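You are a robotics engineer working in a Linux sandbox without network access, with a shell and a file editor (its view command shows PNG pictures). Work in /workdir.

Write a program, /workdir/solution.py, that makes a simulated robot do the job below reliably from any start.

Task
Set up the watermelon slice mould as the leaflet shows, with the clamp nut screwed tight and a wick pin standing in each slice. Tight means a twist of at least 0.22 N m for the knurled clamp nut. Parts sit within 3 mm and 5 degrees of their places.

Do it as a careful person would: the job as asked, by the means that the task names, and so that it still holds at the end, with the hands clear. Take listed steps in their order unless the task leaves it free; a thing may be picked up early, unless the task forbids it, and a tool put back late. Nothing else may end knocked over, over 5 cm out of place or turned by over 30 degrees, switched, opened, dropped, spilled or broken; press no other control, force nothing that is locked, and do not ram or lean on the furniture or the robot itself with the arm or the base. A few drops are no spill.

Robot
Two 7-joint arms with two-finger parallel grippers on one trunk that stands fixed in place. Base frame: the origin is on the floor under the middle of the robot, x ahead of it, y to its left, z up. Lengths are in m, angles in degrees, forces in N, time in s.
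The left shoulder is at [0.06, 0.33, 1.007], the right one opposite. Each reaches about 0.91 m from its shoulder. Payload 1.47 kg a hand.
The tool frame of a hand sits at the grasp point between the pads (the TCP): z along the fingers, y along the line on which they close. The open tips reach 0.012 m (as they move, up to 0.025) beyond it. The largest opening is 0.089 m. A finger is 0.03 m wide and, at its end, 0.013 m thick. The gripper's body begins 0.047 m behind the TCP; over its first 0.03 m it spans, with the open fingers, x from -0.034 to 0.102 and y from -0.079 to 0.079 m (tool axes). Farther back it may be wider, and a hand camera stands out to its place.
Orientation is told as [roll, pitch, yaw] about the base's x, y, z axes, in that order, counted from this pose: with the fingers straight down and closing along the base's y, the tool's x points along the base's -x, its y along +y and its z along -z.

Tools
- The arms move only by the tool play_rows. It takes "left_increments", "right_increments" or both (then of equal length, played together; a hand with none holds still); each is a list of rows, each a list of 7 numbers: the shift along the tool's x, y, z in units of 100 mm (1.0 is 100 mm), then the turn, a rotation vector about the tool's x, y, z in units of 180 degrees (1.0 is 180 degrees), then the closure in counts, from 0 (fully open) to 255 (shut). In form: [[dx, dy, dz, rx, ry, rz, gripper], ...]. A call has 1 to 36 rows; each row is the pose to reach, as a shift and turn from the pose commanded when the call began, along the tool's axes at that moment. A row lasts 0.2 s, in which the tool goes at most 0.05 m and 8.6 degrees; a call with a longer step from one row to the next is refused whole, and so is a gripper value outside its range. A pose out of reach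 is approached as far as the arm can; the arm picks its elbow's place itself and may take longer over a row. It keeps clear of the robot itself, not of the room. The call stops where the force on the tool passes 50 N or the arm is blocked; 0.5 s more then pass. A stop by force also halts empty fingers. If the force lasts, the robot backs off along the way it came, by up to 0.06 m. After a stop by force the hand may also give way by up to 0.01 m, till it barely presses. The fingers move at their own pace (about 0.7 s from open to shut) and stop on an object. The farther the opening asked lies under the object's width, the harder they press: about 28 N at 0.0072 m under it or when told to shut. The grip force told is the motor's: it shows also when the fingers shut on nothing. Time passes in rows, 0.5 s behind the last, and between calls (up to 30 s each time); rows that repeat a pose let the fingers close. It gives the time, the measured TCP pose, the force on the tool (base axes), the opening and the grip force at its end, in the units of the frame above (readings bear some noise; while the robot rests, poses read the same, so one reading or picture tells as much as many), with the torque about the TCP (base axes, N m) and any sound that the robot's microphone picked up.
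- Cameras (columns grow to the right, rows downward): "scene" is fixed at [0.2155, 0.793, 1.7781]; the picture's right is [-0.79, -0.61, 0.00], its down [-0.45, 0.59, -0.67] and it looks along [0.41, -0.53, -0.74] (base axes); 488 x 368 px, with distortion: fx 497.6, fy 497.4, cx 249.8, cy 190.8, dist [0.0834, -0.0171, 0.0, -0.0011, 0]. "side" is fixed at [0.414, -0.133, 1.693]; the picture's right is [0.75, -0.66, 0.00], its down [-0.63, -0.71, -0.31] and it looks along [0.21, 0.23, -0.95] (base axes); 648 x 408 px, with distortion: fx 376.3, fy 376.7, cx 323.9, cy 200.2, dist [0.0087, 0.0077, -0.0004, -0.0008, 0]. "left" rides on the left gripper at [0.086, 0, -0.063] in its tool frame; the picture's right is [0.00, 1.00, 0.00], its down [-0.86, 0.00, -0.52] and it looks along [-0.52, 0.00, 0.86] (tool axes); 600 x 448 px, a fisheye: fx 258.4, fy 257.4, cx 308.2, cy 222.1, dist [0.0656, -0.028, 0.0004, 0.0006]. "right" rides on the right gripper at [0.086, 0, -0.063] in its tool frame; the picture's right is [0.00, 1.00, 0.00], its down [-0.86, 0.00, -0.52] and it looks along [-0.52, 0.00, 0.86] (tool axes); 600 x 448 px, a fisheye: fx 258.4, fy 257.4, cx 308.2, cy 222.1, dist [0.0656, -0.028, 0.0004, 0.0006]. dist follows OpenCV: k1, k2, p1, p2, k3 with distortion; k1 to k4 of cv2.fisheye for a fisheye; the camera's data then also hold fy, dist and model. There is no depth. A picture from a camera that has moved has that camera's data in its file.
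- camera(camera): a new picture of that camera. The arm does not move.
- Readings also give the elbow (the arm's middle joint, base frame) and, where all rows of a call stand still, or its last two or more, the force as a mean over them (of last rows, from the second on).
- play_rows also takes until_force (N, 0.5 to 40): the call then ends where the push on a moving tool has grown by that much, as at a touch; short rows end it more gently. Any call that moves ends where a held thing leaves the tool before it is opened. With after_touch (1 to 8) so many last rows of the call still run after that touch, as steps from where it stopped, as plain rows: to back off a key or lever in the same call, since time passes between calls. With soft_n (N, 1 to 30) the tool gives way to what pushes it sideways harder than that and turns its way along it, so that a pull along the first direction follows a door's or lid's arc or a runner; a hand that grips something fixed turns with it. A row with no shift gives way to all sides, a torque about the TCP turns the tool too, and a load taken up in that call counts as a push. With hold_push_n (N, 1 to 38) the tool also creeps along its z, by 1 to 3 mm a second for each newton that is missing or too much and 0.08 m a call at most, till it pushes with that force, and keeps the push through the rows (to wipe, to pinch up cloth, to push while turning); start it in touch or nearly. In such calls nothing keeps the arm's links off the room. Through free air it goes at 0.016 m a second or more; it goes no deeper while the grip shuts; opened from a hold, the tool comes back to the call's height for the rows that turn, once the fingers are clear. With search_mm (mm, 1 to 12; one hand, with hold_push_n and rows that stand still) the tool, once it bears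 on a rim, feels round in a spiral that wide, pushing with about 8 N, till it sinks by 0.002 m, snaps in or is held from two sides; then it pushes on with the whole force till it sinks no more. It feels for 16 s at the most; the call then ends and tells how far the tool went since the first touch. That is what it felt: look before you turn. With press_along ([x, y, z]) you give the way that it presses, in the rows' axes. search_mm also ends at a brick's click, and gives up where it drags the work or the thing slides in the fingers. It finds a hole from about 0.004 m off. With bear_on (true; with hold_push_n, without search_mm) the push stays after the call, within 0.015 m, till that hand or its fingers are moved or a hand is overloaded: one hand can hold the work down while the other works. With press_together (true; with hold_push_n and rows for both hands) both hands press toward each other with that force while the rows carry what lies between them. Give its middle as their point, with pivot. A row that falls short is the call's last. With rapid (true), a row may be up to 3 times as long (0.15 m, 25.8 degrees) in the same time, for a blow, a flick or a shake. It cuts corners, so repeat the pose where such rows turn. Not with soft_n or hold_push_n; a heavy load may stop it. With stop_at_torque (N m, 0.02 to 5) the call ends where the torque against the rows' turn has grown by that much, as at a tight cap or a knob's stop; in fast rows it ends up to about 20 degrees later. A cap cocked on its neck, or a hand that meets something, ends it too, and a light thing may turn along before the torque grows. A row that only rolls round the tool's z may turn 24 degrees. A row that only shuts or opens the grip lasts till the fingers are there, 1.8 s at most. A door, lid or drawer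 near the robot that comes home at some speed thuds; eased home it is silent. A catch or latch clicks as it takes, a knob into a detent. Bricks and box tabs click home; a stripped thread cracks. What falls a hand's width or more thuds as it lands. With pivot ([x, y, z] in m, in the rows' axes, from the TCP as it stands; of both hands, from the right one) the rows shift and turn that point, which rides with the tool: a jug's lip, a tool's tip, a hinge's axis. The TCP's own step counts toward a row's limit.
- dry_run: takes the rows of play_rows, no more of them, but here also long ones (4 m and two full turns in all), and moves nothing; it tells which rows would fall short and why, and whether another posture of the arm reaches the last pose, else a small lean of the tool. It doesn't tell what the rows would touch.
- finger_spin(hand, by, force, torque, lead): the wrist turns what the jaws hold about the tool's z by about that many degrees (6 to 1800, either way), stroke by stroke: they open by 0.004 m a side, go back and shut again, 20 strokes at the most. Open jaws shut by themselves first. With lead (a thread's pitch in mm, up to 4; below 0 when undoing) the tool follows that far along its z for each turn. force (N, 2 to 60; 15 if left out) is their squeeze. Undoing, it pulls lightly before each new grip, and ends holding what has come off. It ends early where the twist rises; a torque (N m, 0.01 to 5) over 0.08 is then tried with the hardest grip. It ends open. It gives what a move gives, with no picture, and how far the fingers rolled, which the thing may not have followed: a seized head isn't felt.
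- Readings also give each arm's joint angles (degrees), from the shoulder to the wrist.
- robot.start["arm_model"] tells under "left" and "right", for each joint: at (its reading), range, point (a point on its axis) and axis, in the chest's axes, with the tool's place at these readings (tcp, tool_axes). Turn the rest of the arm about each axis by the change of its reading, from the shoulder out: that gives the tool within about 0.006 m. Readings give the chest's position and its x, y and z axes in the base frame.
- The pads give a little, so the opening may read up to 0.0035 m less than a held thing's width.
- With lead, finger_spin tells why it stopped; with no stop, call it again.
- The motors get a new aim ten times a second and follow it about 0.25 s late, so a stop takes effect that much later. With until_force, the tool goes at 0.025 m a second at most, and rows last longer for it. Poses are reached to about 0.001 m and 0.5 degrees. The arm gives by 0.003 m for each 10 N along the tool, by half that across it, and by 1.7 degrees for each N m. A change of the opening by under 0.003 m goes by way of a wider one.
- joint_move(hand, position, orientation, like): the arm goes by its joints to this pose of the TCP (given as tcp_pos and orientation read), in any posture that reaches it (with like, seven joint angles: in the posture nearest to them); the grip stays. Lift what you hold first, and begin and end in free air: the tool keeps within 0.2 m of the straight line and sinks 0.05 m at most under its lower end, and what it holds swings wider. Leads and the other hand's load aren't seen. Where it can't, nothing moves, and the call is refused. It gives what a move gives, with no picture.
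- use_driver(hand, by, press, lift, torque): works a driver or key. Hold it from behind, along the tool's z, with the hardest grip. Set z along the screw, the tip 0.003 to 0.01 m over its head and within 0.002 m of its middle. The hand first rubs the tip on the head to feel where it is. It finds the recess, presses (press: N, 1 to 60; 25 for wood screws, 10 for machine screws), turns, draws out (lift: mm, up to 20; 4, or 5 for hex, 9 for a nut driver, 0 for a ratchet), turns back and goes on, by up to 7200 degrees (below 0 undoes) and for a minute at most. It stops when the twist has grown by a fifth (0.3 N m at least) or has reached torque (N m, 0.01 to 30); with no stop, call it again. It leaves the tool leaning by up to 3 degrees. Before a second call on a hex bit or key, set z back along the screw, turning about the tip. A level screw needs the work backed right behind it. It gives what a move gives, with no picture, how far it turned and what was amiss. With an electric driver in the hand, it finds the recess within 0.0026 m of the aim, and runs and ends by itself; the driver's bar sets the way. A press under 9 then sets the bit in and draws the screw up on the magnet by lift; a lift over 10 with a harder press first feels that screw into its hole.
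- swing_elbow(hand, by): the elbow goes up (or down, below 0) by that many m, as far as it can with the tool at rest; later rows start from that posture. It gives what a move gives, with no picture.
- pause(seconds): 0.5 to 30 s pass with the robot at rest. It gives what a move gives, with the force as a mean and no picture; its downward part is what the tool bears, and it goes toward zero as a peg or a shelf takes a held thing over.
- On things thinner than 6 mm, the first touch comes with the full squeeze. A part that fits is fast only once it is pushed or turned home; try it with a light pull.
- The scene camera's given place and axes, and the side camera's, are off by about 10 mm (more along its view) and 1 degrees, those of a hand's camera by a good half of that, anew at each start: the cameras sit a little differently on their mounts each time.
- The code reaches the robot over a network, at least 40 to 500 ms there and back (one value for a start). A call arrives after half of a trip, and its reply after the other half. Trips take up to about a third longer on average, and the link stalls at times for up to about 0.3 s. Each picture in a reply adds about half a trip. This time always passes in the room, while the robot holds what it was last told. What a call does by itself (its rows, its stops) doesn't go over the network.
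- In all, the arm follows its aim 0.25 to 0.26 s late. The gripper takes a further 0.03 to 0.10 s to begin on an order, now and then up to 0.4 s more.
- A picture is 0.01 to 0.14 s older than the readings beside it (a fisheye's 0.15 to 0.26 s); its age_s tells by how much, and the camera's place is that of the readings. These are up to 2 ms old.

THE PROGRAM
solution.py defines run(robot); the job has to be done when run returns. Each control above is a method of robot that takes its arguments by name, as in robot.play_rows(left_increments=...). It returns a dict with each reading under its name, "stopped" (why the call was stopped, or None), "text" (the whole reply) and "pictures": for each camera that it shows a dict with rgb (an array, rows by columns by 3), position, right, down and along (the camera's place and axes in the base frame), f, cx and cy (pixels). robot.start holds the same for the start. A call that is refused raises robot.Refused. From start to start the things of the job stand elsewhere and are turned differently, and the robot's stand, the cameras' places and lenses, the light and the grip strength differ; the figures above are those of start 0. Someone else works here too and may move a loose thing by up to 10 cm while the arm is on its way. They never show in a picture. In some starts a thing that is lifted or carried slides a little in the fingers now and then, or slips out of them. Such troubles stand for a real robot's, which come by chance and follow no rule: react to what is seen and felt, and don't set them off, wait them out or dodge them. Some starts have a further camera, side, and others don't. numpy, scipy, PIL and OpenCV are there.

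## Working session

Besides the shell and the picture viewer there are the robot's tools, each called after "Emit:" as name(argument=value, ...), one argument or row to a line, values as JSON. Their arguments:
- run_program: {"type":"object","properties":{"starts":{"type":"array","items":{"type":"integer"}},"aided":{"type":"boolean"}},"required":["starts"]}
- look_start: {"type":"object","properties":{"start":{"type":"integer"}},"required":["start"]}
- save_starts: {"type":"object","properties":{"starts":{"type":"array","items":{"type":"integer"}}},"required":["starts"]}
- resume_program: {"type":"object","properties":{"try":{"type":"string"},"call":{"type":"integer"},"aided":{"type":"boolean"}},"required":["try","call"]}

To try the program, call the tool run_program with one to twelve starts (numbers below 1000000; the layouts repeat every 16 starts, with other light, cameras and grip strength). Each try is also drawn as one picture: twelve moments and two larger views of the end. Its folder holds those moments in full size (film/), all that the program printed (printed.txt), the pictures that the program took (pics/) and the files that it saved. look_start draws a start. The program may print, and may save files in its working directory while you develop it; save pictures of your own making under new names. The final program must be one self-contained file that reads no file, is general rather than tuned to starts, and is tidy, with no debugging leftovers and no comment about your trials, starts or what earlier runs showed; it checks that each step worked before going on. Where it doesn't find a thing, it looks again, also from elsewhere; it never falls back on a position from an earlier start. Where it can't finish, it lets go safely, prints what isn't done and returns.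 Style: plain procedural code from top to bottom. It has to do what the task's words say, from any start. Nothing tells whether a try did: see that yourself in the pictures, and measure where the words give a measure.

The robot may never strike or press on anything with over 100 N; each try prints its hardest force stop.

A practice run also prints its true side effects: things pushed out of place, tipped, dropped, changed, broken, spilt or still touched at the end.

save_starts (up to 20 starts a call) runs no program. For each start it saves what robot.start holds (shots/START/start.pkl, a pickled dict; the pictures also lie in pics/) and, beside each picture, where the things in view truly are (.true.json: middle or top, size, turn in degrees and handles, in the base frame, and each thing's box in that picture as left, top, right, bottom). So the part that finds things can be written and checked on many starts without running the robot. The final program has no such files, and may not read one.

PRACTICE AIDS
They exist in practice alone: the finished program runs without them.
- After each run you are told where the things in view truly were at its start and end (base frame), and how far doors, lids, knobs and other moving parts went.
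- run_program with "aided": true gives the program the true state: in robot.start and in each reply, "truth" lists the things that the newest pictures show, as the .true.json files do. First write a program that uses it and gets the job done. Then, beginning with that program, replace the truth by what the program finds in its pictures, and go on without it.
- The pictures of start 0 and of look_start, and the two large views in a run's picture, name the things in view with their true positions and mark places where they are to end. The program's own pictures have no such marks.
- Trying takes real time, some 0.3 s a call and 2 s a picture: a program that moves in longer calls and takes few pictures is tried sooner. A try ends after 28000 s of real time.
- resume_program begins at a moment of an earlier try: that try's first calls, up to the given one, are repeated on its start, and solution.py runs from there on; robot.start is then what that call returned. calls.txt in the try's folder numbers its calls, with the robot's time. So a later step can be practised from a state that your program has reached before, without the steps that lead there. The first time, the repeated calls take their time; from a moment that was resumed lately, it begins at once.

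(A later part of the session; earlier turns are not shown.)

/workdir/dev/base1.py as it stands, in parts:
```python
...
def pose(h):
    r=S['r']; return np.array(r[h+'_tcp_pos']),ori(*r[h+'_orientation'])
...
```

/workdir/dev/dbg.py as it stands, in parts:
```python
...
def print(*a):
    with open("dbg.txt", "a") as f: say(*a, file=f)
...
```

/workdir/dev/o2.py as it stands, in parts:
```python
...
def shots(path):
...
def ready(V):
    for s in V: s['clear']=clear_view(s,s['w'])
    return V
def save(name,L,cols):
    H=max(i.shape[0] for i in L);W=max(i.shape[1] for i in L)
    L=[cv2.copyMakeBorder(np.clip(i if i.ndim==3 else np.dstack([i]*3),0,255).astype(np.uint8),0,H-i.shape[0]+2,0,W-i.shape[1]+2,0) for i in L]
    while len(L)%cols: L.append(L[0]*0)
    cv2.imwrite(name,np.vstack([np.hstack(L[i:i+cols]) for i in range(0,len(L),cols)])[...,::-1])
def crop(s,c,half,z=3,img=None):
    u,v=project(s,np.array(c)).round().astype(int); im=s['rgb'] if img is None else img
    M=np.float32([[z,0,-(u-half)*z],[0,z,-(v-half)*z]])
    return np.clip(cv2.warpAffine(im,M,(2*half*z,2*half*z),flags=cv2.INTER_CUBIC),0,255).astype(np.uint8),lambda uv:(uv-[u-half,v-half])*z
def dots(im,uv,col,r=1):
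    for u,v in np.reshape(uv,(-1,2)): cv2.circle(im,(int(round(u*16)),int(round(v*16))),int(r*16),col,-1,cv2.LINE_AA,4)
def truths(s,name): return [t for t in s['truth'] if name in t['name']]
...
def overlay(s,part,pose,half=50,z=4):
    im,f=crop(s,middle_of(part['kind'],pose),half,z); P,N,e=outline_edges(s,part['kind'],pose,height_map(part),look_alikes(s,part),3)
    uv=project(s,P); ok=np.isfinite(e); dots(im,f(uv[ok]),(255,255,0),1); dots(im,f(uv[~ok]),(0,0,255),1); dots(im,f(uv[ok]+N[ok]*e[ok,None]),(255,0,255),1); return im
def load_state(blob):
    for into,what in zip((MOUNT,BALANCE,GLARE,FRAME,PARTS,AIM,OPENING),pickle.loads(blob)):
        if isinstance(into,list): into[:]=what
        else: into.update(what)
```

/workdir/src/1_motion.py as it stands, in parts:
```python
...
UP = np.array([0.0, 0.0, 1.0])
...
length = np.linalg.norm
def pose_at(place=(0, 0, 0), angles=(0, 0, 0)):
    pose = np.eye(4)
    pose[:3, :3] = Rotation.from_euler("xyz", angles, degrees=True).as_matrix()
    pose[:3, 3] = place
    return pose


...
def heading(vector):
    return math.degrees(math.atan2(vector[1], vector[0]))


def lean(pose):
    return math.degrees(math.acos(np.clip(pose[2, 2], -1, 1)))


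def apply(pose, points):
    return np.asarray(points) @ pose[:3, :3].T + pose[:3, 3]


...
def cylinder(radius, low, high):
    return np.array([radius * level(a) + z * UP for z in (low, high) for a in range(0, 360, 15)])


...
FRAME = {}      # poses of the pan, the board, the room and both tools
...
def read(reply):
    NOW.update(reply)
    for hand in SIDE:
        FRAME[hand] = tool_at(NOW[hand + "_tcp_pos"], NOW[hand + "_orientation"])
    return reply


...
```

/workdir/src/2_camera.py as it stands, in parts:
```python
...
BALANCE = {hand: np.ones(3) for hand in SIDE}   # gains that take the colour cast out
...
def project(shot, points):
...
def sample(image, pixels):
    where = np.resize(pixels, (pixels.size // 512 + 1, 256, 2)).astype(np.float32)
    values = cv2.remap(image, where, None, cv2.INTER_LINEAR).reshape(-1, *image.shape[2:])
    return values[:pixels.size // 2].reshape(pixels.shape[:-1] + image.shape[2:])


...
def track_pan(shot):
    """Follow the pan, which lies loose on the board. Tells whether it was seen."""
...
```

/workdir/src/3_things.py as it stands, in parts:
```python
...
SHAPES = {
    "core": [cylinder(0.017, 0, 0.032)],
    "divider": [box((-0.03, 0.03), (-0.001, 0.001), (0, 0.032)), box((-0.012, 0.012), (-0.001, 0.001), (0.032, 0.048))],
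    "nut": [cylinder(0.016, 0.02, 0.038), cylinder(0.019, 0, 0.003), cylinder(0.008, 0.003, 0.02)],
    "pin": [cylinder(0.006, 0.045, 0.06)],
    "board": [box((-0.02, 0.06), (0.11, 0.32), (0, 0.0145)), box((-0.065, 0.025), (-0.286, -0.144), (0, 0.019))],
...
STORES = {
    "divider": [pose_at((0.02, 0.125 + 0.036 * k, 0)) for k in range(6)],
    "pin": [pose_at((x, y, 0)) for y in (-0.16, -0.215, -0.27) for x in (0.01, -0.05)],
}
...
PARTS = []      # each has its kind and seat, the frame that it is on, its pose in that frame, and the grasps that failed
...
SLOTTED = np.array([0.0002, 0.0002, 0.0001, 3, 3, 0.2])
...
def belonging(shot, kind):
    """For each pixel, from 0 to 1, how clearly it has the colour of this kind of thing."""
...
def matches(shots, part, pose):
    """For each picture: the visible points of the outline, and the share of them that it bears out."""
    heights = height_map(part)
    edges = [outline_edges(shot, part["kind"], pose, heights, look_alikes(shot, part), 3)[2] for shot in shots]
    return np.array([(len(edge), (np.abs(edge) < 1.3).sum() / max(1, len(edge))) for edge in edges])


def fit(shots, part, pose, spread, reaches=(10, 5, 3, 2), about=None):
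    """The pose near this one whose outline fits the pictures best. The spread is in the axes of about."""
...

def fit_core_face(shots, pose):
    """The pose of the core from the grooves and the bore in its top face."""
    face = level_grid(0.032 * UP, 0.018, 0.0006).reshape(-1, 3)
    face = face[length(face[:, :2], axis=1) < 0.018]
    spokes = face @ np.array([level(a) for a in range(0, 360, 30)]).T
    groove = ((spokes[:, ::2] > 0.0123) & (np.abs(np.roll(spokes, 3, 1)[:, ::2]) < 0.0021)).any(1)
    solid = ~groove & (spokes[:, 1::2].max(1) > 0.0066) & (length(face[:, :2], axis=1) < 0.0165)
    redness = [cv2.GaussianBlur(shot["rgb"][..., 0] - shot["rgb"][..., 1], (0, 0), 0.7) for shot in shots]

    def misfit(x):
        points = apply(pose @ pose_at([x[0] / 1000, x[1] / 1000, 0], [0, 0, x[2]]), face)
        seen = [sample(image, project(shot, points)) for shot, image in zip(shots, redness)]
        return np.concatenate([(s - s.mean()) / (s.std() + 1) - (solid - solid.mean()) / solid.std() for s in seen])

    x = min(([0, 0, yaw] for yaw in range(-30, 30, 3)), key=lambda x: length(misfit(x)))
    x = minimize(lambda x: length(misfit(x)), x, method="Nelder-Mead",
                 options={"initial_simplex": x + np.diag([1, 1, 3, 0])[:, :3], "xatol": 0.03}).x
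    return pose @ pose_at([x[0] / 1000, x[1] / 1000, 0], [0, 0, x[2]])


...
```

```bash
cd /workdir; python3 - <<'E'
import re,glob,numpy as np
np.set_printoptions(precision=2,suppress=True,linewidth=200)
for f in sorted(glob.glob('runs/015*/printed.txt'))[:12]+glob.glob('runs/018*/printed.txt'):
    out=[]
    for tag in('cal','at','hover','entry'):
        E=[[float(x) for x in re.search(r'err \[([^\]]*)\]',l).group(1).split()] for l in open(f) if l.strip().startswith(tag+' ') and 'err [' in l]
        if E: E=np.array(E); out.append('%s n%d mean %s sd %s'%(tag,len(E),E.mean(0),E.std(0)))
    print(f[5:17],' | '.join(out))
E
grep "^   at\|entry" runs/018_start205/printed.txt | cut -c1-60 | paste - - | head -16
```

```text
015_start200 cal n10 mean [-0.13  0.01  0.25] sd [0.61 0.5  0.66] | at n1 mean [-0.7 -0.5  0. ] sd [0. 0. 0.] | hover n1 mean [ 0.9  0.5 -1.1] sd [0. 0. 0.]
015_start201 cal n10 mean [0.13 0.08 0.15] sd [0.63 0.79 0.27] | at n3 mean [-0.3  -0.4   0.23] sd [0.22 0.51 0.47] | hover n3 mean [-0.17  0.37  0.17] sd [1.33 0.9  0.74]
015_start202 cal n10 mean [-0.06 -0.28  0.21] sd [0.52 0.42 0.52] | at n4 mean [-1.42  0.28  0.05] sd [1.18 0.08 0.82] | hover n4 mean [-2.1   0.88 -0.18] sd [1.48 1.01 0.66]
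015_start203 cal n10 mean [-0.03 -0.19 -0.17] sd [0.48 0.75 0.52] | at n1 mean [0.4 0.  0.3] sd [0. 0. 0.] | hover n1 mean [-1.3  0.2 -0.8] sd [0. 0. 0.]
015_start204 cal n10 mean [ 0.12 -0.07 -0.1 ] sd [0.62 0.65 0.66] | at n3 mean [0.7  0.17 1.6 ] sd [0.45 0.29 0.43] | hover n3 mean [0.  0.8 1.5] sd [0.16 0.51 0.78]
015_start205 cal n10 mean [-0.04  0.04  1.89] sd [1.   1.12 3.34] | at n1 mean [-0.9  0.3  1.1] sd [0. 0. 0.] | hover n1 mean [-0.8  2.3  5.9] sd [0. 0. 0.]
015_start206 cal n10 mean [ 0.46 -0.04 -0.19] sd [0.8  0.83 1.01] | at n2 mean [-0.2   0.45  0.3 ] sd [0.1  0.05 0.4 ] | hover n2 mean [-0.7  -0.75 -0.95] sd [0.6  1.05 0.85]
015_start207 cal n10 mean [-0.02 -0.41 -0.1 ] sd [0.64 1.19 0.64] | at n1 mean [ 0.3 -0.3  0.5] sd [0. 0. 0.] | hover n1 mean [-1.2  0.  -0.1] sd [0. 0. 0.]
015_start208 cal n10 mean [-0.14 -0.06  0.25] sd [0.38 0.39 0.47] | at n14 mean [0.21 0.42 0.04] sd [0.34 0.9  0.76] | hover n14 mean [0.12 0.36 0.24] sd [0.59 1.22 0.79]
015_start209 cal n10 mean [-0.05  0.39 -0.02] sd [0.76 0.54 0.94] | at n1 mean [0.7 0.6 1. ] sd [0. 0. 0.] | hover n1 mean [0.  1.1 0.8] sd [0. 0. 0.]
015_start210 cal n10 mean [ 0.29  0.24 -0.05] sd [0.87 0.73 0.6 ]
015_start211 cal n10 mean [-0.58  0.5   1.01] sd [0.7  0.88 1.63] | at n1 mean [ 1.  -0.8  1.7] sd [0. 0. 0.] | hover n1 mean [0. 0. 0.] sd [0. 0. 0.]
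018_start205 at n14 mean [ 0.1   0.03 -0.21] sd [0.81 0.58 0.73] | entry n14 mean [-0.14  0.    0.04] sd [0.58 0.41 0.59]
018_start211 at n14 mean [-0.73  0.53  0.19] sd [0.66 0.72 0.69] | entry n15 mean [-0.47  0.42  0.16] sd [0.48 0.4  0.6 ]
018_start208 
   at c38 t98 err [ 0.7 -0.1 -0.5] F [0.4, 0.3, 0.4] Mz 0.0 	   entry -2.6 c44 t107 err [0.8 0.  0.9] F [1.9, -0.6, -1.0]
   at c54 t120 err [ 0.5 -0.   0.3] F [-0.1, 0.3, -0.7] Mz 0	   entry -2.6 c60 t130 err [ 0.7 -0.1  0.9] F [-0.5, 1.8, 0.
   at c70 t145 err [-0.4 -0.2  0.2] F [-0.4, 1.0, 0.2] Mz -0	   entry -4.3 c76 t153 err [-0.9 -0.3 -0.8] F [0.8, -0.2, -0
   at c86 t168 err [-1.6 -0.  -0.1] F [-1.3, -0.3, -0.3] Mz 	   entry -3.2 c92 t176 err [0.2 0.2 0.3] F [0.4, 0.3, 0.2] M
   at c103 t191 err [-0.7 -0.5  0.3] F [0.8, 1.4, -0.2] Mz -	   entry -4.2 c109 t201 err [-0.2  0.1 -0.7] F [-0.8, 0.2, 1
   at c119 t216 err [0.4 0.5 0.1] F [-0.4, -0.2, -0.2] Mz 0.	   entry -3.0 c125 t226 err [-0.6  0.   0.5] F [0.3, -1.2, -
   at c135 t240 err [ 1.6 -1.1 -0.8] F [0.4, 0.0, -0.1] Mz -	   entry -3.7 c141 t250 err [ 0.3 -0.  -0.2] F [-0.4, 0.1, -
   at c153 t268 err [-0.8  1.2  1.5] F [0.2, 0.5, 0.2] Mz 0.	   entry -3.2 c159 t277 err [0.6 0.2 0.3] F [1.5, -2.1, -0.9
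   at c226 t395 err [0.2 0.2 0.2] F [0.7, -0.9, 0.7] Mz 0.0 	   entry -2.6 c232 t404 err [-0.6  0.3  0.9] F [-0.5, -0.7, 
   at c244 t428 err [ 0.3  0.1 -0.1] F [0.3, 0.0, 1.3] Mz 0.	   entry -4.0 c250 t437 err [-1.1  0.7 -0.5] F [-0.5, -0.2, 
   at c262 t458 err [ 0.3 -0.4 -0.8] F [0.2, 0.4, -0.4] Mz -	   entry -3.6 c268 t467 err [ 0.  -1.  -0.1] F [-0.4, 1.5, 0
   at c280 t488 err [-0.6 -0.6 -1.6] F [0.7, 0.6, -0.2] Mz -	   entry -3.7 c286 t497 err [-0.2  0.1 -0.2] F [0.7, -0.9, 0
   at c298 t520 err [ 1.2  0.5 -1. ] F [0.9, 0.1, 1.4] Mz -0	   entry -4.3 c304 t529 err [-0.6  0.4 -0.8] F [0.0, 1.0, -0
   at c319 t558 err [ 0.3  0.8 -0.6] F [-0.7, -0.1, 0.8] Mz 	   entry -3.5 c325 t567 err [-0.3 -0.6  0. ] F [1.1, 0.4, 0.
```

```bash
cd /workdir; python3 - <<'E'
import pickle,numpy as np
for k in(205,211):
    L=pickle.load(open(f'runs/018_start{k}/log.pkl','rb')); last={}; t=0; pan=np.array([0.635,0.13 if k==205 else 0.08]); seq={}
    for n,(tag,r) in enumerate(L):
        t=r.get('time',t)
        for T in r.get('truth',[]):
            if 'pin' in T['name'] and abs(T['centre'][2]-0.774)<0.0015:
                d=np.array(T['centre'][:2])-pan
                if np.hypot(*d)<0.06:
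                    a=round(np.degrees(np.arctan2(d[1],d[0]))/60)%6*60
                    if last.get(a)!=T['tilt']: last[a]=T['tilt']; seq.setdefault(a,[]).append('c%d t%d:%d'%(n,t,T['tilt']))
    for a in seq: print(k,a,' '.join(seq[a]))
E
grep "entry\|rock" runs/018_start205/printed.txt | tail -18 | cut -c1-90
```

```text
205 60 c233 t405:2 c234 t407:3 c235 t409:0 c237 t411:2 c269 t468:3 c288 t500:4 c292 t506:5 c301 t525:6
205 120 c251 t438:0 c252 t440:3 c253 t441:1 c254 t442:2 c270 t470:3 c290 t503:4 c291 t504:7
205 0 c269 t468:1 c271 t471:3 c273 t473:8
205 180 c287 t498:2 c288 t500:5 c289 t502:1 c291 t504:6
205 300 c305 t530:2 c306 t532:4 c307 t534:1 c309 t536:2
205 240 c326 t568:2 c327 t570:5 c328 t571:0 c329 t572:1 c330 t573:4
211 60 c231 t421:3 c232 t423:6 c233 t424:1 c235 t427:6
211 120 c249 t454:1 c250 t456:3 c273 t496:4 c291 t533:5 c302 t556:6
211 0 c270 t491:1 c272 t494:4 c273 t496:5 c284 t521:6
211 180 c289 t530:3 c290 t531:6 c291 t533:2 c293 t536:5 c303 t557:6
211 300 c308 t567:2 c310 t570:4 c312 t572:5 c329 t606:6
211 240 c326 t602:1 c327 t603:5 c328 t605:1 c330 t607:5
   entry -2.6 c232 t404 err [-0.6  0.3  0.9] F [-0.5, -0.7, -0.1] Mz 0.0 w 0.0119
   rock c234 t408 err [ 0.2  1.5 -0.5] F [0.9, 3.0, -0.3] Mz -0.01 w 0.0119
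   rock c235 t409 err [-0.4 -0.8  0.5] F [-0.4, -2.0, -0.1] Mz -0.03 w 0.0119
   entry -4.0 c250 t437 err [-1.1  0.7 -0.5] F [-0.5, -0.2, -0.8] Mz 0.0 w 0.0117
   rock c252 t440 err [ 0.5  0.8 -0.7] F [-1.1, 2.6, 0.4] Mz 0.03 w 0.0117
   rock c253 t442 err [ 1.2 -0.3 -0.1] F [-0.2, -2.3, 0.0] Mz -0.01 w 0.0117
   entry -3.6 c268 t467 err [ 0.  -1.  -0.1] F [-0.4, 1.5, 0.8] Mz -0.01 w 0.012
   rock c270 t470 err [ 1.4  0.4 -0.5] F [2.3, -0.1, 0.4] Mz 0.02 w 0.012
   rock c271 t472 err [-0.9 -0.6 -0.3] F [-1.5, 1.0, -0.7] Mz 0.0 w 0.012
   entry -3.7 c286 t497 err [-0.2  0.1 -0.2] F [0.7, -0.9, 0.8] Mz 0.01 w 0.0115
   rock c288 t500 err [-0.5 -0.3 -0.7] F [-2.1, -0.4, 0.3] Mz -0.01 w 0.0115
   rock c289 t502 err [ 0.5  0.4 -0.2] F [2.4, 0.6, 0.5] Mz 0.02 w 0.0115
   entry -4.3 c304 t529 err [-0.6  0.4 -0.8] F [0.0, 1.0, -0.8] Mz 0.01 w 0.0116
   rock c306 t533 err [ 0.8 -1.4 -0.5] F [1.9, -2.4, 0.2] Mz -0.01 w 0.0116
   rock c307 t534 err [ 0.1  1.1 -0.1] F [-0.3, 2.3, -1.9] Mz -0.01 w 0.0116
   entry -3.5 c325 t567 err [-0.3 -0.6  0. ] F [1.1, 0.4, 0.7] Mz 0.0 w 0.0119
   rock c327 t570 err [ 1.2 -1.   0.2] F [-1.6, -1.1, -0.9] Mz 0.03 w 0.0119
   rock c328 t572 err [-0.1  0.7  0.1] F [1.0, 2.0, 1.8] Mz 0.0 w 0.0119
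```

```bash
cd /workdir; python3 - <<'E'
p='src/3_things.py'; s=open(p).read()
s=s.replace('''def fit_core_face(''','''def fit_pin(shots, pin, upright):
    """The pose of a pin that leans in its hole, as far as its head tells."""
    def colour(pose):
        head = apply(pose, SHAPES["pin"][0])
        return sum(sample(belonging(shot, "pin"), project(shot, head)).sum() for shot in shots)

    guesses = [upright @ pose_at(angles=[a, b, 0]) for a in range(-8, 9, 2) for b in range(-8, 9, 2)]
    return fit(shots, pin, max(guesses, key=colour), SLOTTED, (4, 3, 2))


def fit_core_face(''')
open(p,'w').write(s)
E
cat > /tmp/a.py <<'E'
exec(open('dev/o2.py').read())
L=[]
for k in(205,211):
    V=shots(f'runs/018_start{k}/log.pkl')
    for s in V[-16::3]:
        ready([s]); load_state(s['state']); track_pan(s); out=[]
        for pin in PARTS:
            if pin['kind']=='pin' and pin['on']=='pan':
                seat=FRAME['pan']@pin['seat']; pose=fit_pin([s],pin,seat); c=apply(pose,0.03*UP); T=truths(s,'pin')
                t=min(T,key=lambda t:length(t['centre']-c)); m=matches([s],pin,pose)[0]
                if length(t['centre']-c)<0.01: out.append('%d/%.1f@%d(%d,%.1f)'%(t['tilt'],lean(pose),heading(pose[:,2])-heading(FRAME['pan'][:,0]),m[0],m[1]))
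                if s is V[-1]: L.append(overlay(s,pin,pose,22,5))
        print(k,out)
save('v/a.png',L,6)
E
python3 /tmp/a.py
```

```text
205 ['2/3.2@161(36,0.9)']
205 ['2/6.4@94(57,0.5)', '2/8.5@131(56,0.4)']
205 ['3/11.3@134(0,0.0)', '3/0.4@-40(12,0.5)', '8/2.6@-15(52,0.5)']
205 ['5/3.3@108(57,0.6)', '7/5.2@111(56,0.6)', '8/6.7@-37(59,0.5)', '6/1.9@-66(54,0.5)']
205 ['6/2.0@90(0,0.0)', '7/11.3@134(0,0.0)', '8/6.0@21(50,0.5)', '6/7.2@-56(0,0.0)', '2/2.4@-123(33,0.7)']
205 ['6/5.0@100(55,0.7)', '7/6.0@110(54,0.5)', '8/7.0@-34(52,1.0)', '6/5.5@-123(51,0.5)', '2/6.5@-95(53,0.5)', '4/2.0@178(51,0.5)']
211 ['6/7.9@-165(35,0.9)']
211 ['6/7.6@164(56,0.5)', '3/10.1@151(56,0.4)']
211 ['6/5.4@-174(48,0.8)', '4/3.5@162(34,0.4)', '5/3.4@20(46,0.7)']
211 ['6/8.9@128(57,0.4)', '5/4.0@162(54,0.6)', '6/4.9@26(59,0.6)', '5/2.2@-128(53,0.5)']
211 ['6/5.2@-176(49,0.9)', '6/4.9@155(54,0.6)', '6/5.5@27(50,0.7)', '6/8.8@-105(52,0.4)', '5/3.7@-85(50,0.6)']
211 ['6/6.7@170(54,0.5)', '6/4.2@158(53,0.6)', '6/5.4@28(50,0.8)', '6/5.7@-127(50,0.5)', '6/6.5@-92(52,0.6)', '5/10.8@-123(52,0.4)']
```

View /workdir/v/a.png

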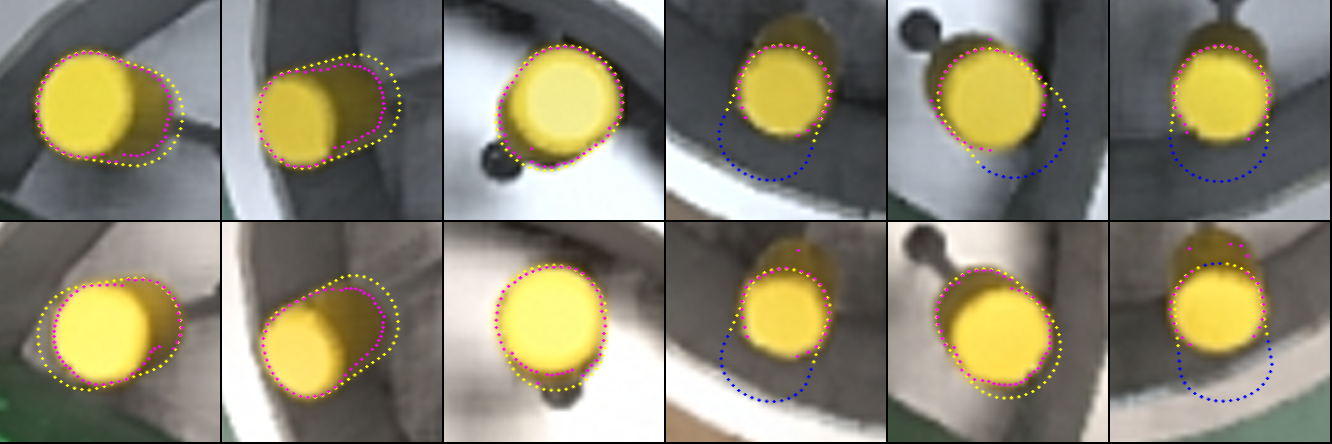

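```bash
cd /workdir; cat > /tmp/a.py <<'E'
exec(open('dev/o2.py').read())
L=[];M=[]
for k in(205,211):
    V=shots(f'runs/018_start{k}/log.pkl'); s=V[-1]; ready([s]); load_state(s['state'])
    for i in (0,1,3):
        pin=PARTS[8+i]; c=apply(FRAME['pan']@pin['seat'],0.055*UP)
        L.append(crop(s,c,22,5)[0]); M.append(crop(s,c,22,5,np.dstack([belonging(s,'pin')*255]*3))[0])
    print(BALANCE)
    u,v=project(s,c).round().astype(int); print(s['rgb'][v-16:v+12:2,u].astype(int).tolist())
s=V[9]; ready([s]); load_state(V[13]['state'])
R=[]
for pin in PARTS[8:]:
    p=FRAME['board']@STORES['pin'][len(R)]; im,f=crop(s,apply(p,0.045*UP),22,5)
    for z in(0.06,0.05,0.045,0.019): dots(im,f(project(s,apply(p,cylinder(0.006,z,z)))),(255,0,0),0.7)
    R.append(im)
save('v/a.png',L+M+R,6)
E
python3 /tmp/a.py
```

```text
{'left': array([1.0765, 1.    , 0.9691]), 'right': array([1.0867, 1.    , 0.9612])}
[[51, 53, 54], [44, 45, 46], [45, 46, 48], [41, 42, 41], [50, 48, 38], [88, 82, 42], [181, 167, 81], [211, 191, 82], [216, 195, 85], [206, 188, 84], [193, 179, 97], [82, 77, 43], [66, 68, 67], [71, 74, 77]]
{'left': array([0.9964, 1.    , 1.0202]), 'right': array([0.9825, 1.    , 1.0435])}
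[[53, 49, 46], [57, 52, 49], [54, 49, 45], [52, 46, 38], [84, 73, 51], [168, 144, 76], [228, 197, 84], [247, 218, 93], [253, 227, 104], [251, 228, 109], [244, 222, 116], [153, 137, 77], [92, 85, 70], [97, 90, 86]]
```

View /workdir/v/a.png

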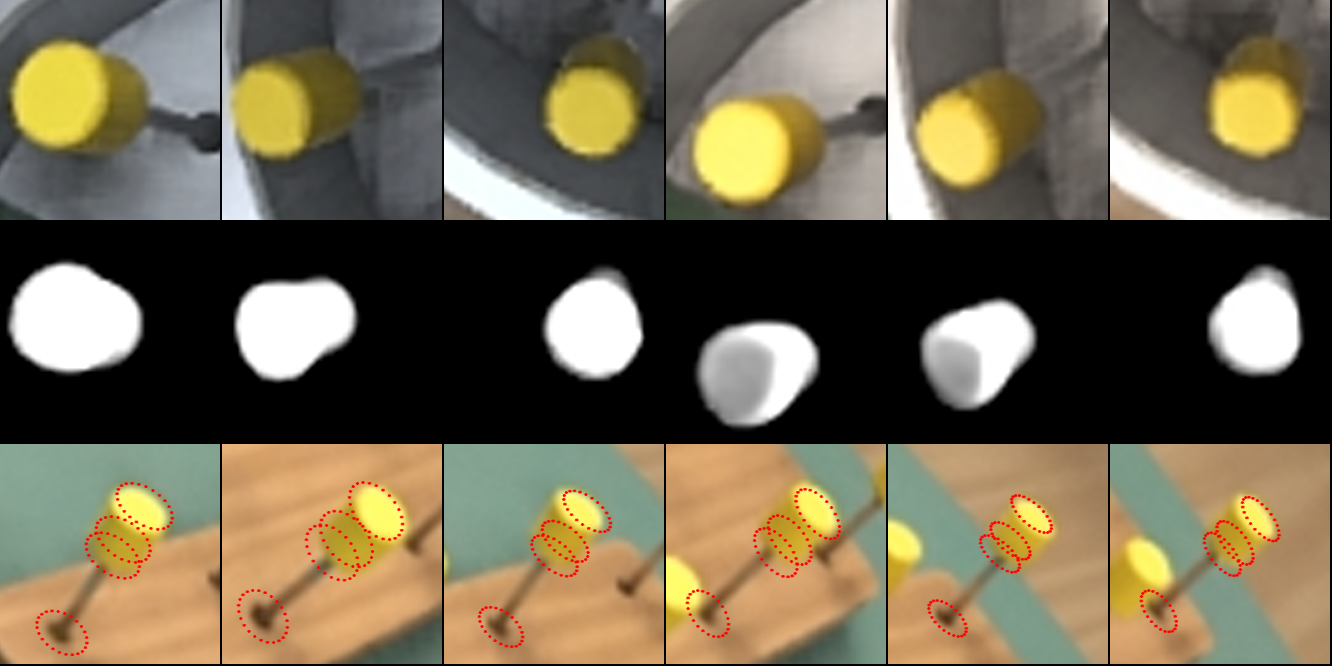

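```bash
cd /workdir && ls && wc -l src/*.py && cat src/1_motion.py src/2_camera.py
```

```text
__pycache__
build.py
dev
pics
runs
shots
solution.py
src
start0
tools_mont.py
v
  238 src/1_motion.py
  239 src/2_camera.py
  285 src/3_things.py
  128 src/4_planner.py
  322 src/5_job.py
 1212 total
"""Set up the watermelon slice mould: core, six dividers, clamp nut, six wick pins.

The hand cameras are calibrated on the rim of the pan. Each part is found by fitting
its outline, taken with a grasp that keeps the hand clear of everything else, and
felt into its place. A part that is moved, slides or falls is found and taken again.

Lengths are in m, angles in degrees. A pose is a 4 x 4 matrix; that of a part has its
origin in the middle of the part's foot, with z pointing to its top.
"""
import functools
import itertools
import math

import cv2
import numpy as np
from scipy import ndimage
from scipy.optimize import least_squares, minimize
from scipy.spatial.transform import Rotation


class Setback(Exception):
    """A step has not worked."""


# ---------------------------------------------------------------- poses

UP = np.array([0.0, 0.0, 1.0])
FINGERS_DOWN = np.diag([-1.0, 1.0, -1.0, 1.0])
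inverse = np.linalg.inv
length = np.linalg.norm


def pose_at(place=(0, 0, 0), angles=(0, 0, 0)):
    pose = np.eye(4)
    pose[:3, :3] = Rotation.from_euler("xyz", angles, degrees=True).as_matrix()
    pose[:3, 3] = place
    return pose


def tool_at(place, angles):
    return pose_at(place, angles) @ FINGERS_DOWN


def level(angle):
    """The level unit vector with this heading."""
    return np.array([math.cos(math.radians(angle)), math.sin(math.radians(angle)), 0.0])


def heading(vector):
    return math.degrees(math.atan2(vector[1], vector[0]))


def lean(pose):
    return math.degrees(math.acos(np.clip(pose[2, 2], -1, 1)))


def apply(pose, points):
    return np.asarray(points) @ pose[:3, :3].T + pose[:3, 3]


def shifted(pose, by):
    pose = pose.copy()
    pose[:3, 3] += by
    return pose


def turned(pose, vector, about):
    """The pose turned by a rotation vector (degrees) about a point."""
    turn = np.eye(4)
    turn[:3, :3] = Rotation.from_rotvec(np.radians(vector)).as_matrix()
    turn[:3, 3] = about - turn[:3, :3] @ about
    return turn @ pose


def grid(*axes):
    return np.stack(np.meshgrid(*axes, indexing="ij"), -1)


def box(x, y, z, step=1.0):
    """Points on the faces of a box; its corners alone if no step is given."""
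    points = grid(*[np.linspace(a, b, max(2, round((b - a) / step) + 1)) for a, b in (x, y, z)])
    on_face = np.ones(points.shape[:3], bool)
    on_face[1:-1, 1:-1, 1:-1] = False
    return points[on_face]


def cylinder(radius, low, high):
    return np.array([radius * level(a) + z * UP for z in (low, high) for a in range(0, 360, 15)])


# ---------------------------------------------------------------- the arms

SIDE = {"left": 1, "right": -1}
OTHER = {"left": "right", "right": "left"}
WIDEST = 0.0887
ROBOT = {}      # the link to the robot
NOW = {}        # the newest readings
FRAME = {}      # poses of the pan, the board, the room and both tools
AIM = {}        # the commanded pose of each tool
OPENING = {}    # the commanded opening of each gripper
ADRIFT = set()  # hands whose commanded pose is known only roughly, after a stop


def read(reply):
    NOW.update(reply)
    for hand in SIDE:
        FRAME[hand] = tool_at(NOW[hand + "_tcp_pos"], NOW[hand + "_orientation"])
    return reply


def call(control, **arguments):
    robot = ROBOT["link"]
    try:
        return read(getattr(robot, control)(**arguments))
    except robot.Refused as refusal:
        raise Setback(f"{control} was refused: {refusal}") from None


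def shoulder(hand):
    return np.array([0.06, 0.33 * SIDE[hand], 1.007])


def bearing(hand, place):
    return heading(place - shoulder(hand))


def angles_of(hand, pose):
    """Roll, pitch and yaw of a tool, the yaw counted from the end stop of the wrist."""
    start = bearing(hand, pose[:3, 3])
    roll = heading([-pose[2, 2], pose[2, 1]])
    pitch = heading([math.hypot(pose[0, 0], pose[1, 0]), pose[2, 0]])
    return np.array([roll, pitch, start + (heading(-pose[:, 0]) - start) % 360])


def stretch(hand, pose):
    """How far the wrist is from the shoulder; the arm is straight at 0.649 m."""
    wrist = pose[:3, 3] - 0.2468 * pose[:3, 2] - shoulder(hand)
    return math.hypot(math.hypot(wrist[0], wrist[1]) - 0.076, wrist[2])


def within_reach(hand, pose, about, limit):
    """The pose, leaning out about a point as far as the reach of the arm demands."""
    while stretch(hand, pose) > limit and pose[2, 2] < -0.5:
        pose = turned(pose, -0.5 * level(bearing(hand, about) + 90), about)
    return pose


def steps_between(hand, start, end, step):
    a, b = angles_of(hand, start), angles_of(hand, end)
    way = end[:3, 3] - start[:3, 3]
    count = max(1, math.ceil(max(length(way) / step, np.abs(b - a).sum() / 8.4) - 1e-6))
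    poses = []
    for share in np.arange(1, count) / count:
        pose = tool_at(start[:3, 3] + share * way, a + share * (b - a))
        too_far = max(0, stretch(hand, pose) - 0.647)
        poses.append(shifted(pose, -too_far * level(bearing(hand, pose[:3, 3]))))
    return poses + [end]


def row_to(hand, pose):
    change = inverse(AIM[hand]) @ pose
    turn = Rotation.from_matrix(change[:3, :3]).as_rotvec() / math.pi
    return [float(v) for v in (*change[:3, 3] * 10, *turn, 255 * (1 - OPENING[hand] / WIDEST))]


def lose_aim():
    for hand in SIDE:
        AIM[hand] = FRAME[hand]
        ADRIFT.add(hand)


def move(hand, *way, opening=None, step=0.04, rest=0, **stops):
    """Go through these poses. Tells whether one of the stops asked for ended the move."""
    if opening is not None:
        OPENING[hand] = opening
    poses = [AIM[hand]]
    for pose in way:
        poses += steps_between(hand, poses[-1], pose, step)
    poses = poses[1 if way else 0:] + poses[-1:] * rest
    while poses:
        rows = [row_to(hand, pose) for pose in poses[:36]]
        rows = list(itertools.takewhile(lambda row: length(row[3:6]) < 0.94, rows))
        reply = call("play_rows", **{hand + "_increments": rows}, **stops)
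        end, poses = poses[len(rows) - 1], poses[len(rows):]
        if reply["stopped"] and "on the row" in reply["stopped"]:
            line = end[:3, 3] - AIM[hand][:3, 3]
            share = (FRAME[hand] - AIM[hand])[:3, 3] @ line / max(line @ line, 1e-12)
            AIM[hand] = shifted(AIM[hand], share * line)
            return True
        if reply["stopped"] or length((FRAME[hand] - end)[:3, 3]) > 0.02:
            lose_aim()
            if stops and "asked" in (reply["stopped"] or ""):
                return True
            raise Setback(reply["stopped"] or f"the {hand} hand fell short")
        AIM[hand] = end
    return False


def swing(hand, pose):
    """Go by the joints, into the posture with the elbow up. This also makes the aim exact."""
    roll, pitch, yaw = (float(a) for a in angles_of(hand, pose))
    toward = bearing(hand, pose[:3, 3])
    posture = [-SIDE[hand] * toward, 35, 0, 85, 0, 55, SIDE[hand] * (yaw - toward - 180)]
    reply = call("joint_move", hand=hand, position=pose[:3, 3].tolist(),
                 orientation=[roll, pitch, (yaw + 180) % 360 - 180], like=posture)
    if reply["stopped"]:
        lose_aim()
        raise Setback(reply["stopped"])
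    AIM[hand] = pose
    ADRIFT.discard(hand)


def raised(pose, height):
    """The pose lifted, if need be, to this height over the board."""
    return shifted(pose, max(0, FRAME["pan"][2, 3] + height - pose[2, 3]) * UP)


def go(hand, pose, opening=None, height=0.13, rest=2):
    """Up, across and down, clear of everything on the board."""
    way = [raised(AIM[hand], height), raised(pose, height), pose]
    if hand in ADRIFT or opening is not None and way[0][2, 3] > AIM[hand][2, 3]:
        move(hand, way.pop(0))
    if hand in ADRIFT:
        swing(hand, AIM[hand])
    move(hand, *way, opening=opening, rest=rest)


def park(hand):
    pose = tool_at([0.47, FRAME["pan"][1, 3] + 0.36 * SIDE[hand], FRAME["pan"][2, 3] + 0.24], [0, 0, 180])
    if length((AIM[hand] - pose)[:3, 3]) > 0.02:
        go(hand, pose, rest=0)


def travel(hand, pose, opening=None):
    park(OTHER[hand])
    go(hand, pose, opening)


# ---------------------------------------------------------------- the hand cameras

CAMERA_AT = np.array([0.086, 0, -0.063])
CAMERA_AXES = np.array([[0, -0.8556, -0.5176], [1, 0, 0], [0, -0.5176, 0.8556]])
MOUNT = {hand: np.zeros(6) for hand in SIDE}    # shift (m) and turn (rad) of each camera on its hand
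BALANCE = {hand: np.ones(3) for hand in SIDE}   # gains that take the colour cast out


def look(hand):
    """A picture, with all that is needed to use it later."""
    picture = ROBOT["link"].camera(camera=hand)["pictures"][hand]
    shot = dict(picture, hand=hand, tool=FRAME[hand], rgb=picture["rgb"].astype(np.float32))
    shot["clear"] = clear_view(shot, NOW[hand + "_grip_width"])
    return shot


def camera_of(shot):
    """Place and axes of the camera."""
    mount = MOUNT[shot["hand"]]
    axes = shot["tool"][:3, :3] @ CAMERA_AXES @ cv2.Rodrigues(mount[3:])[0]
    return apply(shot["tool"], CAMERA_AT + mount[:3]), axes


def lens(shot, angle):
    return np.polyval([*shot["dist"][3::-1], 1], angle * angle)


def project(shot, points):
    eye, axes = camera_of(shot)
    x, y, z = np.moveaxis((points - eye) @ axes, -1, 0)
    off_axis = np.hypot(x, y) + 1e-12
    angle = np.minimum(np.arctan2(off_axis, z), 1.45)
    scale = angle * lens(shot, angle) / off_axis
    return np.stack([shot["cx"] + shot["f"] * scale * x, shot["cy"] + shot["fy"] * scale * y], -1)


def rays(shot, pixels):
    """Lines of sight, in the camera's axes."""
    x, y = (pixels[..., 0] - shot["cx"]) / shot["f"], (pixels[..., 1] - shot["cy"]) / shot["fy"]
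    angle = radius = np.hypot(x, y) + 1e-12
    for _ in range(6):
        angle = radius / lens(shot, angle)
    return np.stack([x / radius * np.sin(angle), y / radius * np.sin(angle), np.cos(angle)], -1)


def meet_level(shot, sight, z):
    eye, axes = camera_of(shot)
    way = sight @ axes.T
    return eye + way * (z - eye[2]) / way[:, 2:]


def sample(image, pixels):
    where = np.resize(pixels, (pixels.size // 512 + 1, 256, 2)).astype(np.float32)
    values = cv2.remap(image, where, None, cv2.INTER_LINEAR).reshape(-1, *image.shape[2:])
    return values[:pixels.size // 2].reshape(pixels.shape[:-1] + image.shape[2:])


def paint(image, pixels, value):
    cv2.fillConvexPoly(image, cv2.convexHull(np.round(pixels * 8).astype(np.int32)), value, shift=3)


def tip_reach(opening):
    """How far the finger tips stand out beyond the TCP."""
    return np.interp(opening, [0.033, 0.046, 0.067, 0.089], [0.025, 0.0233, 0.0193, 0.012])


def clear_view(shot, opening):
    """1 where the picture shows the room, 0 on the gripper and outside the lens."""
    v, u = np.indices(shot["rgb"].shape[:2])
    clear = (np.hypot(u - shot["cx"], v - shot["cy"]) < 1.12 * shot["f"]).astype(np.float32)
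    clear[:2] = clear[-2:] = 0
    pad, tip = opening / 2, tip_reach(opening)
    finger = [box((-0.016, 0.016), (pad - 0.0005, pad + 0.009), (tip - 0.039, tip + 0.001), 0.01),
              box((-0.01, 0.01), (pad, pad + 0.015), (tip - 0.039, tip + 0.001), 0.01),
              box((-0.021, 0.021), (pad - 0.002, pad + 0.024), (tip - 0.05, tip - 0.027), 0.01),
              box((-0.022, 0.022), (pad - 0.004, pad + 0.045), (-0.06, tip - 0.042), 0.01)]
    body = box((-0.03, 0.034), (-0.075, 0.075), (-0.06, -0.046), 0.01)
    for piece in [body] + finger + [points * [1, -1, 1] for points in finger]:
        paint(clear, project(shot, apply(shot["tool"], piece)), 0)
    return clear


def view_pose(hand, target, tilt, spin, distance, aside=0.0):
    """A tool pose whose camera has the target in front of it."""
    sight = CAMERA_AXES @ [aside, -0.2, 1]
    pose = tool_at((0, 0, 0), [0, tilt, bearing(hand, target) + 180 + spin])
    pose = shifted(pose, target - apply(pose, CAMERA_AT + distance * sight / length(sight)))
    return raised(within_reach(hand, pose, target, 0.625), 0.1)


def view(hand, target, *how):
    travel(hand, view_pose(hand, target, *how))
    return look(hand)


# ---------------------------------------------------------------- the pan

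RIM_RADIUS, RIM_HEIGHT, PAN_FLOOR = 0.0772, 0.047, 0.015
GLARE = {"rim": 0.0}    # how much larger the bright rim looks than it is
MAT_COLOUR = np.array([0.82, 1.0, 0.92])
CALIBRATION_VIEWS = [(12, -85, 0.17), (12, 0, 0.26, 0.45), (50, 0, 0.2), (8, 0, 0.19, -0.45), (12, 85, 0.18)]


def level_grid(middle, half, step):
    across = np.arange(-round(half / step), round(half / step) + 1) * step
    return middle + grid(across, across, [0.0])[:, :, 0]


def rings(middle, angles, radii):
    return middle + np.array([level(a) for a in angles])[:, None] * np.asarray(radii)[:, None]


def rim_scores(shot, places, step):
    """How well a pale ring of the rim's size, round each place of a level grid, fits the picture."""
    pixels = project(shot, places)
    pale = cv2.GaussianBlur(np.log(sample(shot["rgb"].min(2), pixels) + 20), (0, 0), 1.2)
    slopes = np.gradient(pale)
    weight = sample(shot["clear"], pixels) / (np.hypot(*slopes) + 0.02)
    around = level_grid(np.zeros(3), RIM_RADIUS + 3 * step, step)
    radius = length(around, axis=2) + 1e-9
    ring = np.exp(-0.5 * ((radius - RIM_RADIUS) / step) ** 2)
    return -sum(cv2.filter2D(slopes[i] * weight, -1, ring * around[..., i] / radius / ring.sum(),
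                             borderType=cv2.BORDER_CONSTANT) for i in (0, 1))


def search_rim(shots, middle, half, heights, step):
    """Score and middle of the best rim near a place. Several pictures may disagree a little."""
    best = (-1.0, middle)
    for height in heights:
        places = level_grid(middle + height * UP, half + RIM_RADIUS, step)
        scores = [rim_scores(shot, places, step) for shot in shots]
        score = np.mean([ndimage.maximum_filter(s, 3 * len(shots) - 2) for s in scores], 0)
        if score.max() > best[0]:
            best = score.max(), places.reshape(-1, 3)[score.argmax()]
    return best


def slot_heading(shot, middle, near):
    """The heading of the pan, within 30 degrees of near, from the six slots in its wall."""
    angles = near + np.arange(0, 360, 0.5)
    pixels = project(shot, rings(middle, angles, np.linspace(0.071, 0.073, 4)))
    pale = np.log(sample(shot["rgb"].min(2), pixels).mean(1) + 20)
    seen = ndimage.gaussian_filter1d(sample(shot["clear"], pixels).min(1), 8, mode="wrap") > 0.97
    dip = ndimage.gaussian_filter1d(pale, 10, mode="wrap") - ndimage.gaussian_filter1d(pale, 2, mode="wrap")
    return angles[np.clip(dip * seen, 0, 0.15).reshape(6, -1).sum(0).argmax()] - 30


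def rim_edge(shot, middle, reach):
    """Lines of sight to the outer edge of the rim."""
    pixels = project(shot, rings(middle, range(0, 360, 3), RIM_RADIUS + np.arange(-reach, reach, 0.0001)))
    colours = sample(shot["rgb"], pixels)
    fall = -ndimage.gaussian_filter1d(colours.min(2), 5, axis=1, order=1, mode="nearest")
    line, at = np.arange(len(fall)), fall.argmax(1)
    inner = colours[line, np.maximum(at - 12, 0)]
    good = (at > 4) & (at < fall.shape[1] - 5) & (fall[line, at] > 0.9) & (inner.min(1) > 0.72 * inner.max(1))
    good &= sample(shot["clear"], pixels).min(1) > 0.99
    return rays(shot, pixels[line, at][good])


def rim_slots(shot, middle, yaw, reach):
    """Lines of sight to the middles of the wall slots, and their angles in the pan."""
    across = np.arange(-reach - 0.006, reach + 0.006, 0.0001)[:, None, None]
    found, angles = [], []
    for angle in range(30, 360, 60):
        strip = rings(middle, [yaw + angle], np.linspace(0.0712, 0.0724, 4)) + across * level(yaw + angle + 90)
        pixels = project(shot, strip)
        pale = sample(shot["rgb"].min(2), pixels).mean(1)
        slope = ndimage.gaussian_filter1d(pale, 4, order=1, mode="nearest")
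        pair = np.minimum(-slope[:-46], slope[46:])
        at = pair.argmax() + 23
        if pair.max() < 0.5 or sample(shot["clear"], pixels).min() < 0.99 or not 45 < at < len(pale) - 45:
            continue
        dark = pale[at - 15:at + 15].min()
        sides = [np.flatnonzero(run <= dark + 0.6 * (np.median(run[-12:]) - dark))
                 for run in (pale[at:at + 45], pale[at:at - 45:-1])]
        if all(len(side) for side in sides) and 25 < sides[0][-1] + sides[1][-1] < 68:
            found.append(pixels[at + (sides[0][-1] - sides[1][-1]) // 2].mean(0))
            angles.append(angle)
    return rays(shot, np.reshape(found, (-1, 2))), np.array(angles)


def rim_marks(shot, middle, yaw, reach):
    return (rim_edge(shot, middle, reach), *rim_slots(shot, middle, yaw, reach))


def rim_misfit(shot, marks, middle, yaw):
    edge, slots = (meet_level(shot, sight, middle[2]) - middle for sight in marks[:2])
    angles = np.radians(yaw + marks[2])
    return np.r_[(length(edge, axis=1) - RIM_RADIUS - GLARE["rim"]) / 0.0006,
                 (slots[:, 1] * np.cos(angles) - slots[:, 0] * np.sin(angles)) / 0.0004]


def calibrate(shots, rough):
    """Work out where the pan is and how the cameras sit, from pictures of its rim."""
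    def misfit(x):
        MOUNT.update(left=x[:6], right=x[6:12])
        GLARE["rim"] = x[16]
        parts = [rim_misfit(shot, found, x[12:15], math.degrees(x[15])) for shot, found in zip(shots, marks)]
        return np.concatenate(parts + [x[:12] / 0.011, [x[16] / 0.0002]])

    middles = [search_rim([shot], rough, 0.03, np.arange(-0.03, 0.031, 0.005), 0.0015)[1] for shot in shots]
    yaw = np.median([slot_heading(shot, middle, 0) for shot, middle in zip(shots, middles)])
    marks = [rim_marks(shot, middle, yaw, 0.004) for shot, middle in zip(shots, middles)]
    x = np.r_[np.zeros(12), np.median(middles, 0), math.radians(yaw), 0]
    for _ in range(3):
        x = least_squares(misfit, x, loss="soft_l1", x_scale=1e-3).x
        errors = misfit(x)
        marks = [rim_marks(shot, x[12:15], math.degrees(x[15]), 0.002) for shot in shots]
    FRAME["pan"] = pose_at(x[12:15] - RIM_HEIGHT * UP, [0, 0, math.degrees(x[15])])
    for hand in SIDE:
        mat = apply(FRAME["pan"], box((0.11, 0.19), (-0.25, 0.25), (0, 0), 0.01))
        colours = np.vstack([sample(shot["rgb"], project(shot, mat))[sample(shot["clear"], project(shot, mat)) > 0.99]
                             for shot in shots if shot["hand"] == hand])
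        BALANCE[hand] = MAT_COLOUR / np.median(colours / (colours[:, 1:2] + 1e-6), 0)
    return (np.abs(errors) < 0.7).sum() > 70 * len(shots)


def track_pan(shot):
    """Follow the pan, which lies loose on the board. Tells whether it was seen."""
    middle, yaw = apply(FRAME["pan"], RIM_HEIGHT * UP), heading(FRAME["pan"][:, 0])
    for search in (0, 0.12):
        if search:
            score, middle = search_rim([shot], middle, search, [0], 0.0015)
            yaw = slot_heading(shot, middle, yaw)
            if score < 0.4:
                break
        x = np.zeros(3)
        for reach in (0.004, 0.002):
            marks = rim_marks(shot, middle + [x[0], x[1], 0], yaw + x[2], reach)
            fit = least_squares(lambda x: np.r_[rim_misfit(shot, marks, middle + [x[0], x[1], 0], yaw + x[2]),
                                                x / [0.002, 0.002, 0.6]],
                                x, loss="cauchy", f_scale=0.7, x_scale=[1e-3, 1e-3, 1])
            x = fit.x
        if (np.abs(fit.fun) < 0.8).sum() > 30:
            FRAME["pan"] = pose_at(middle + [x[0], x[1], -RIM_HEIGHT], [0, 0, yaw + x[2]])
            return True
    return False
```

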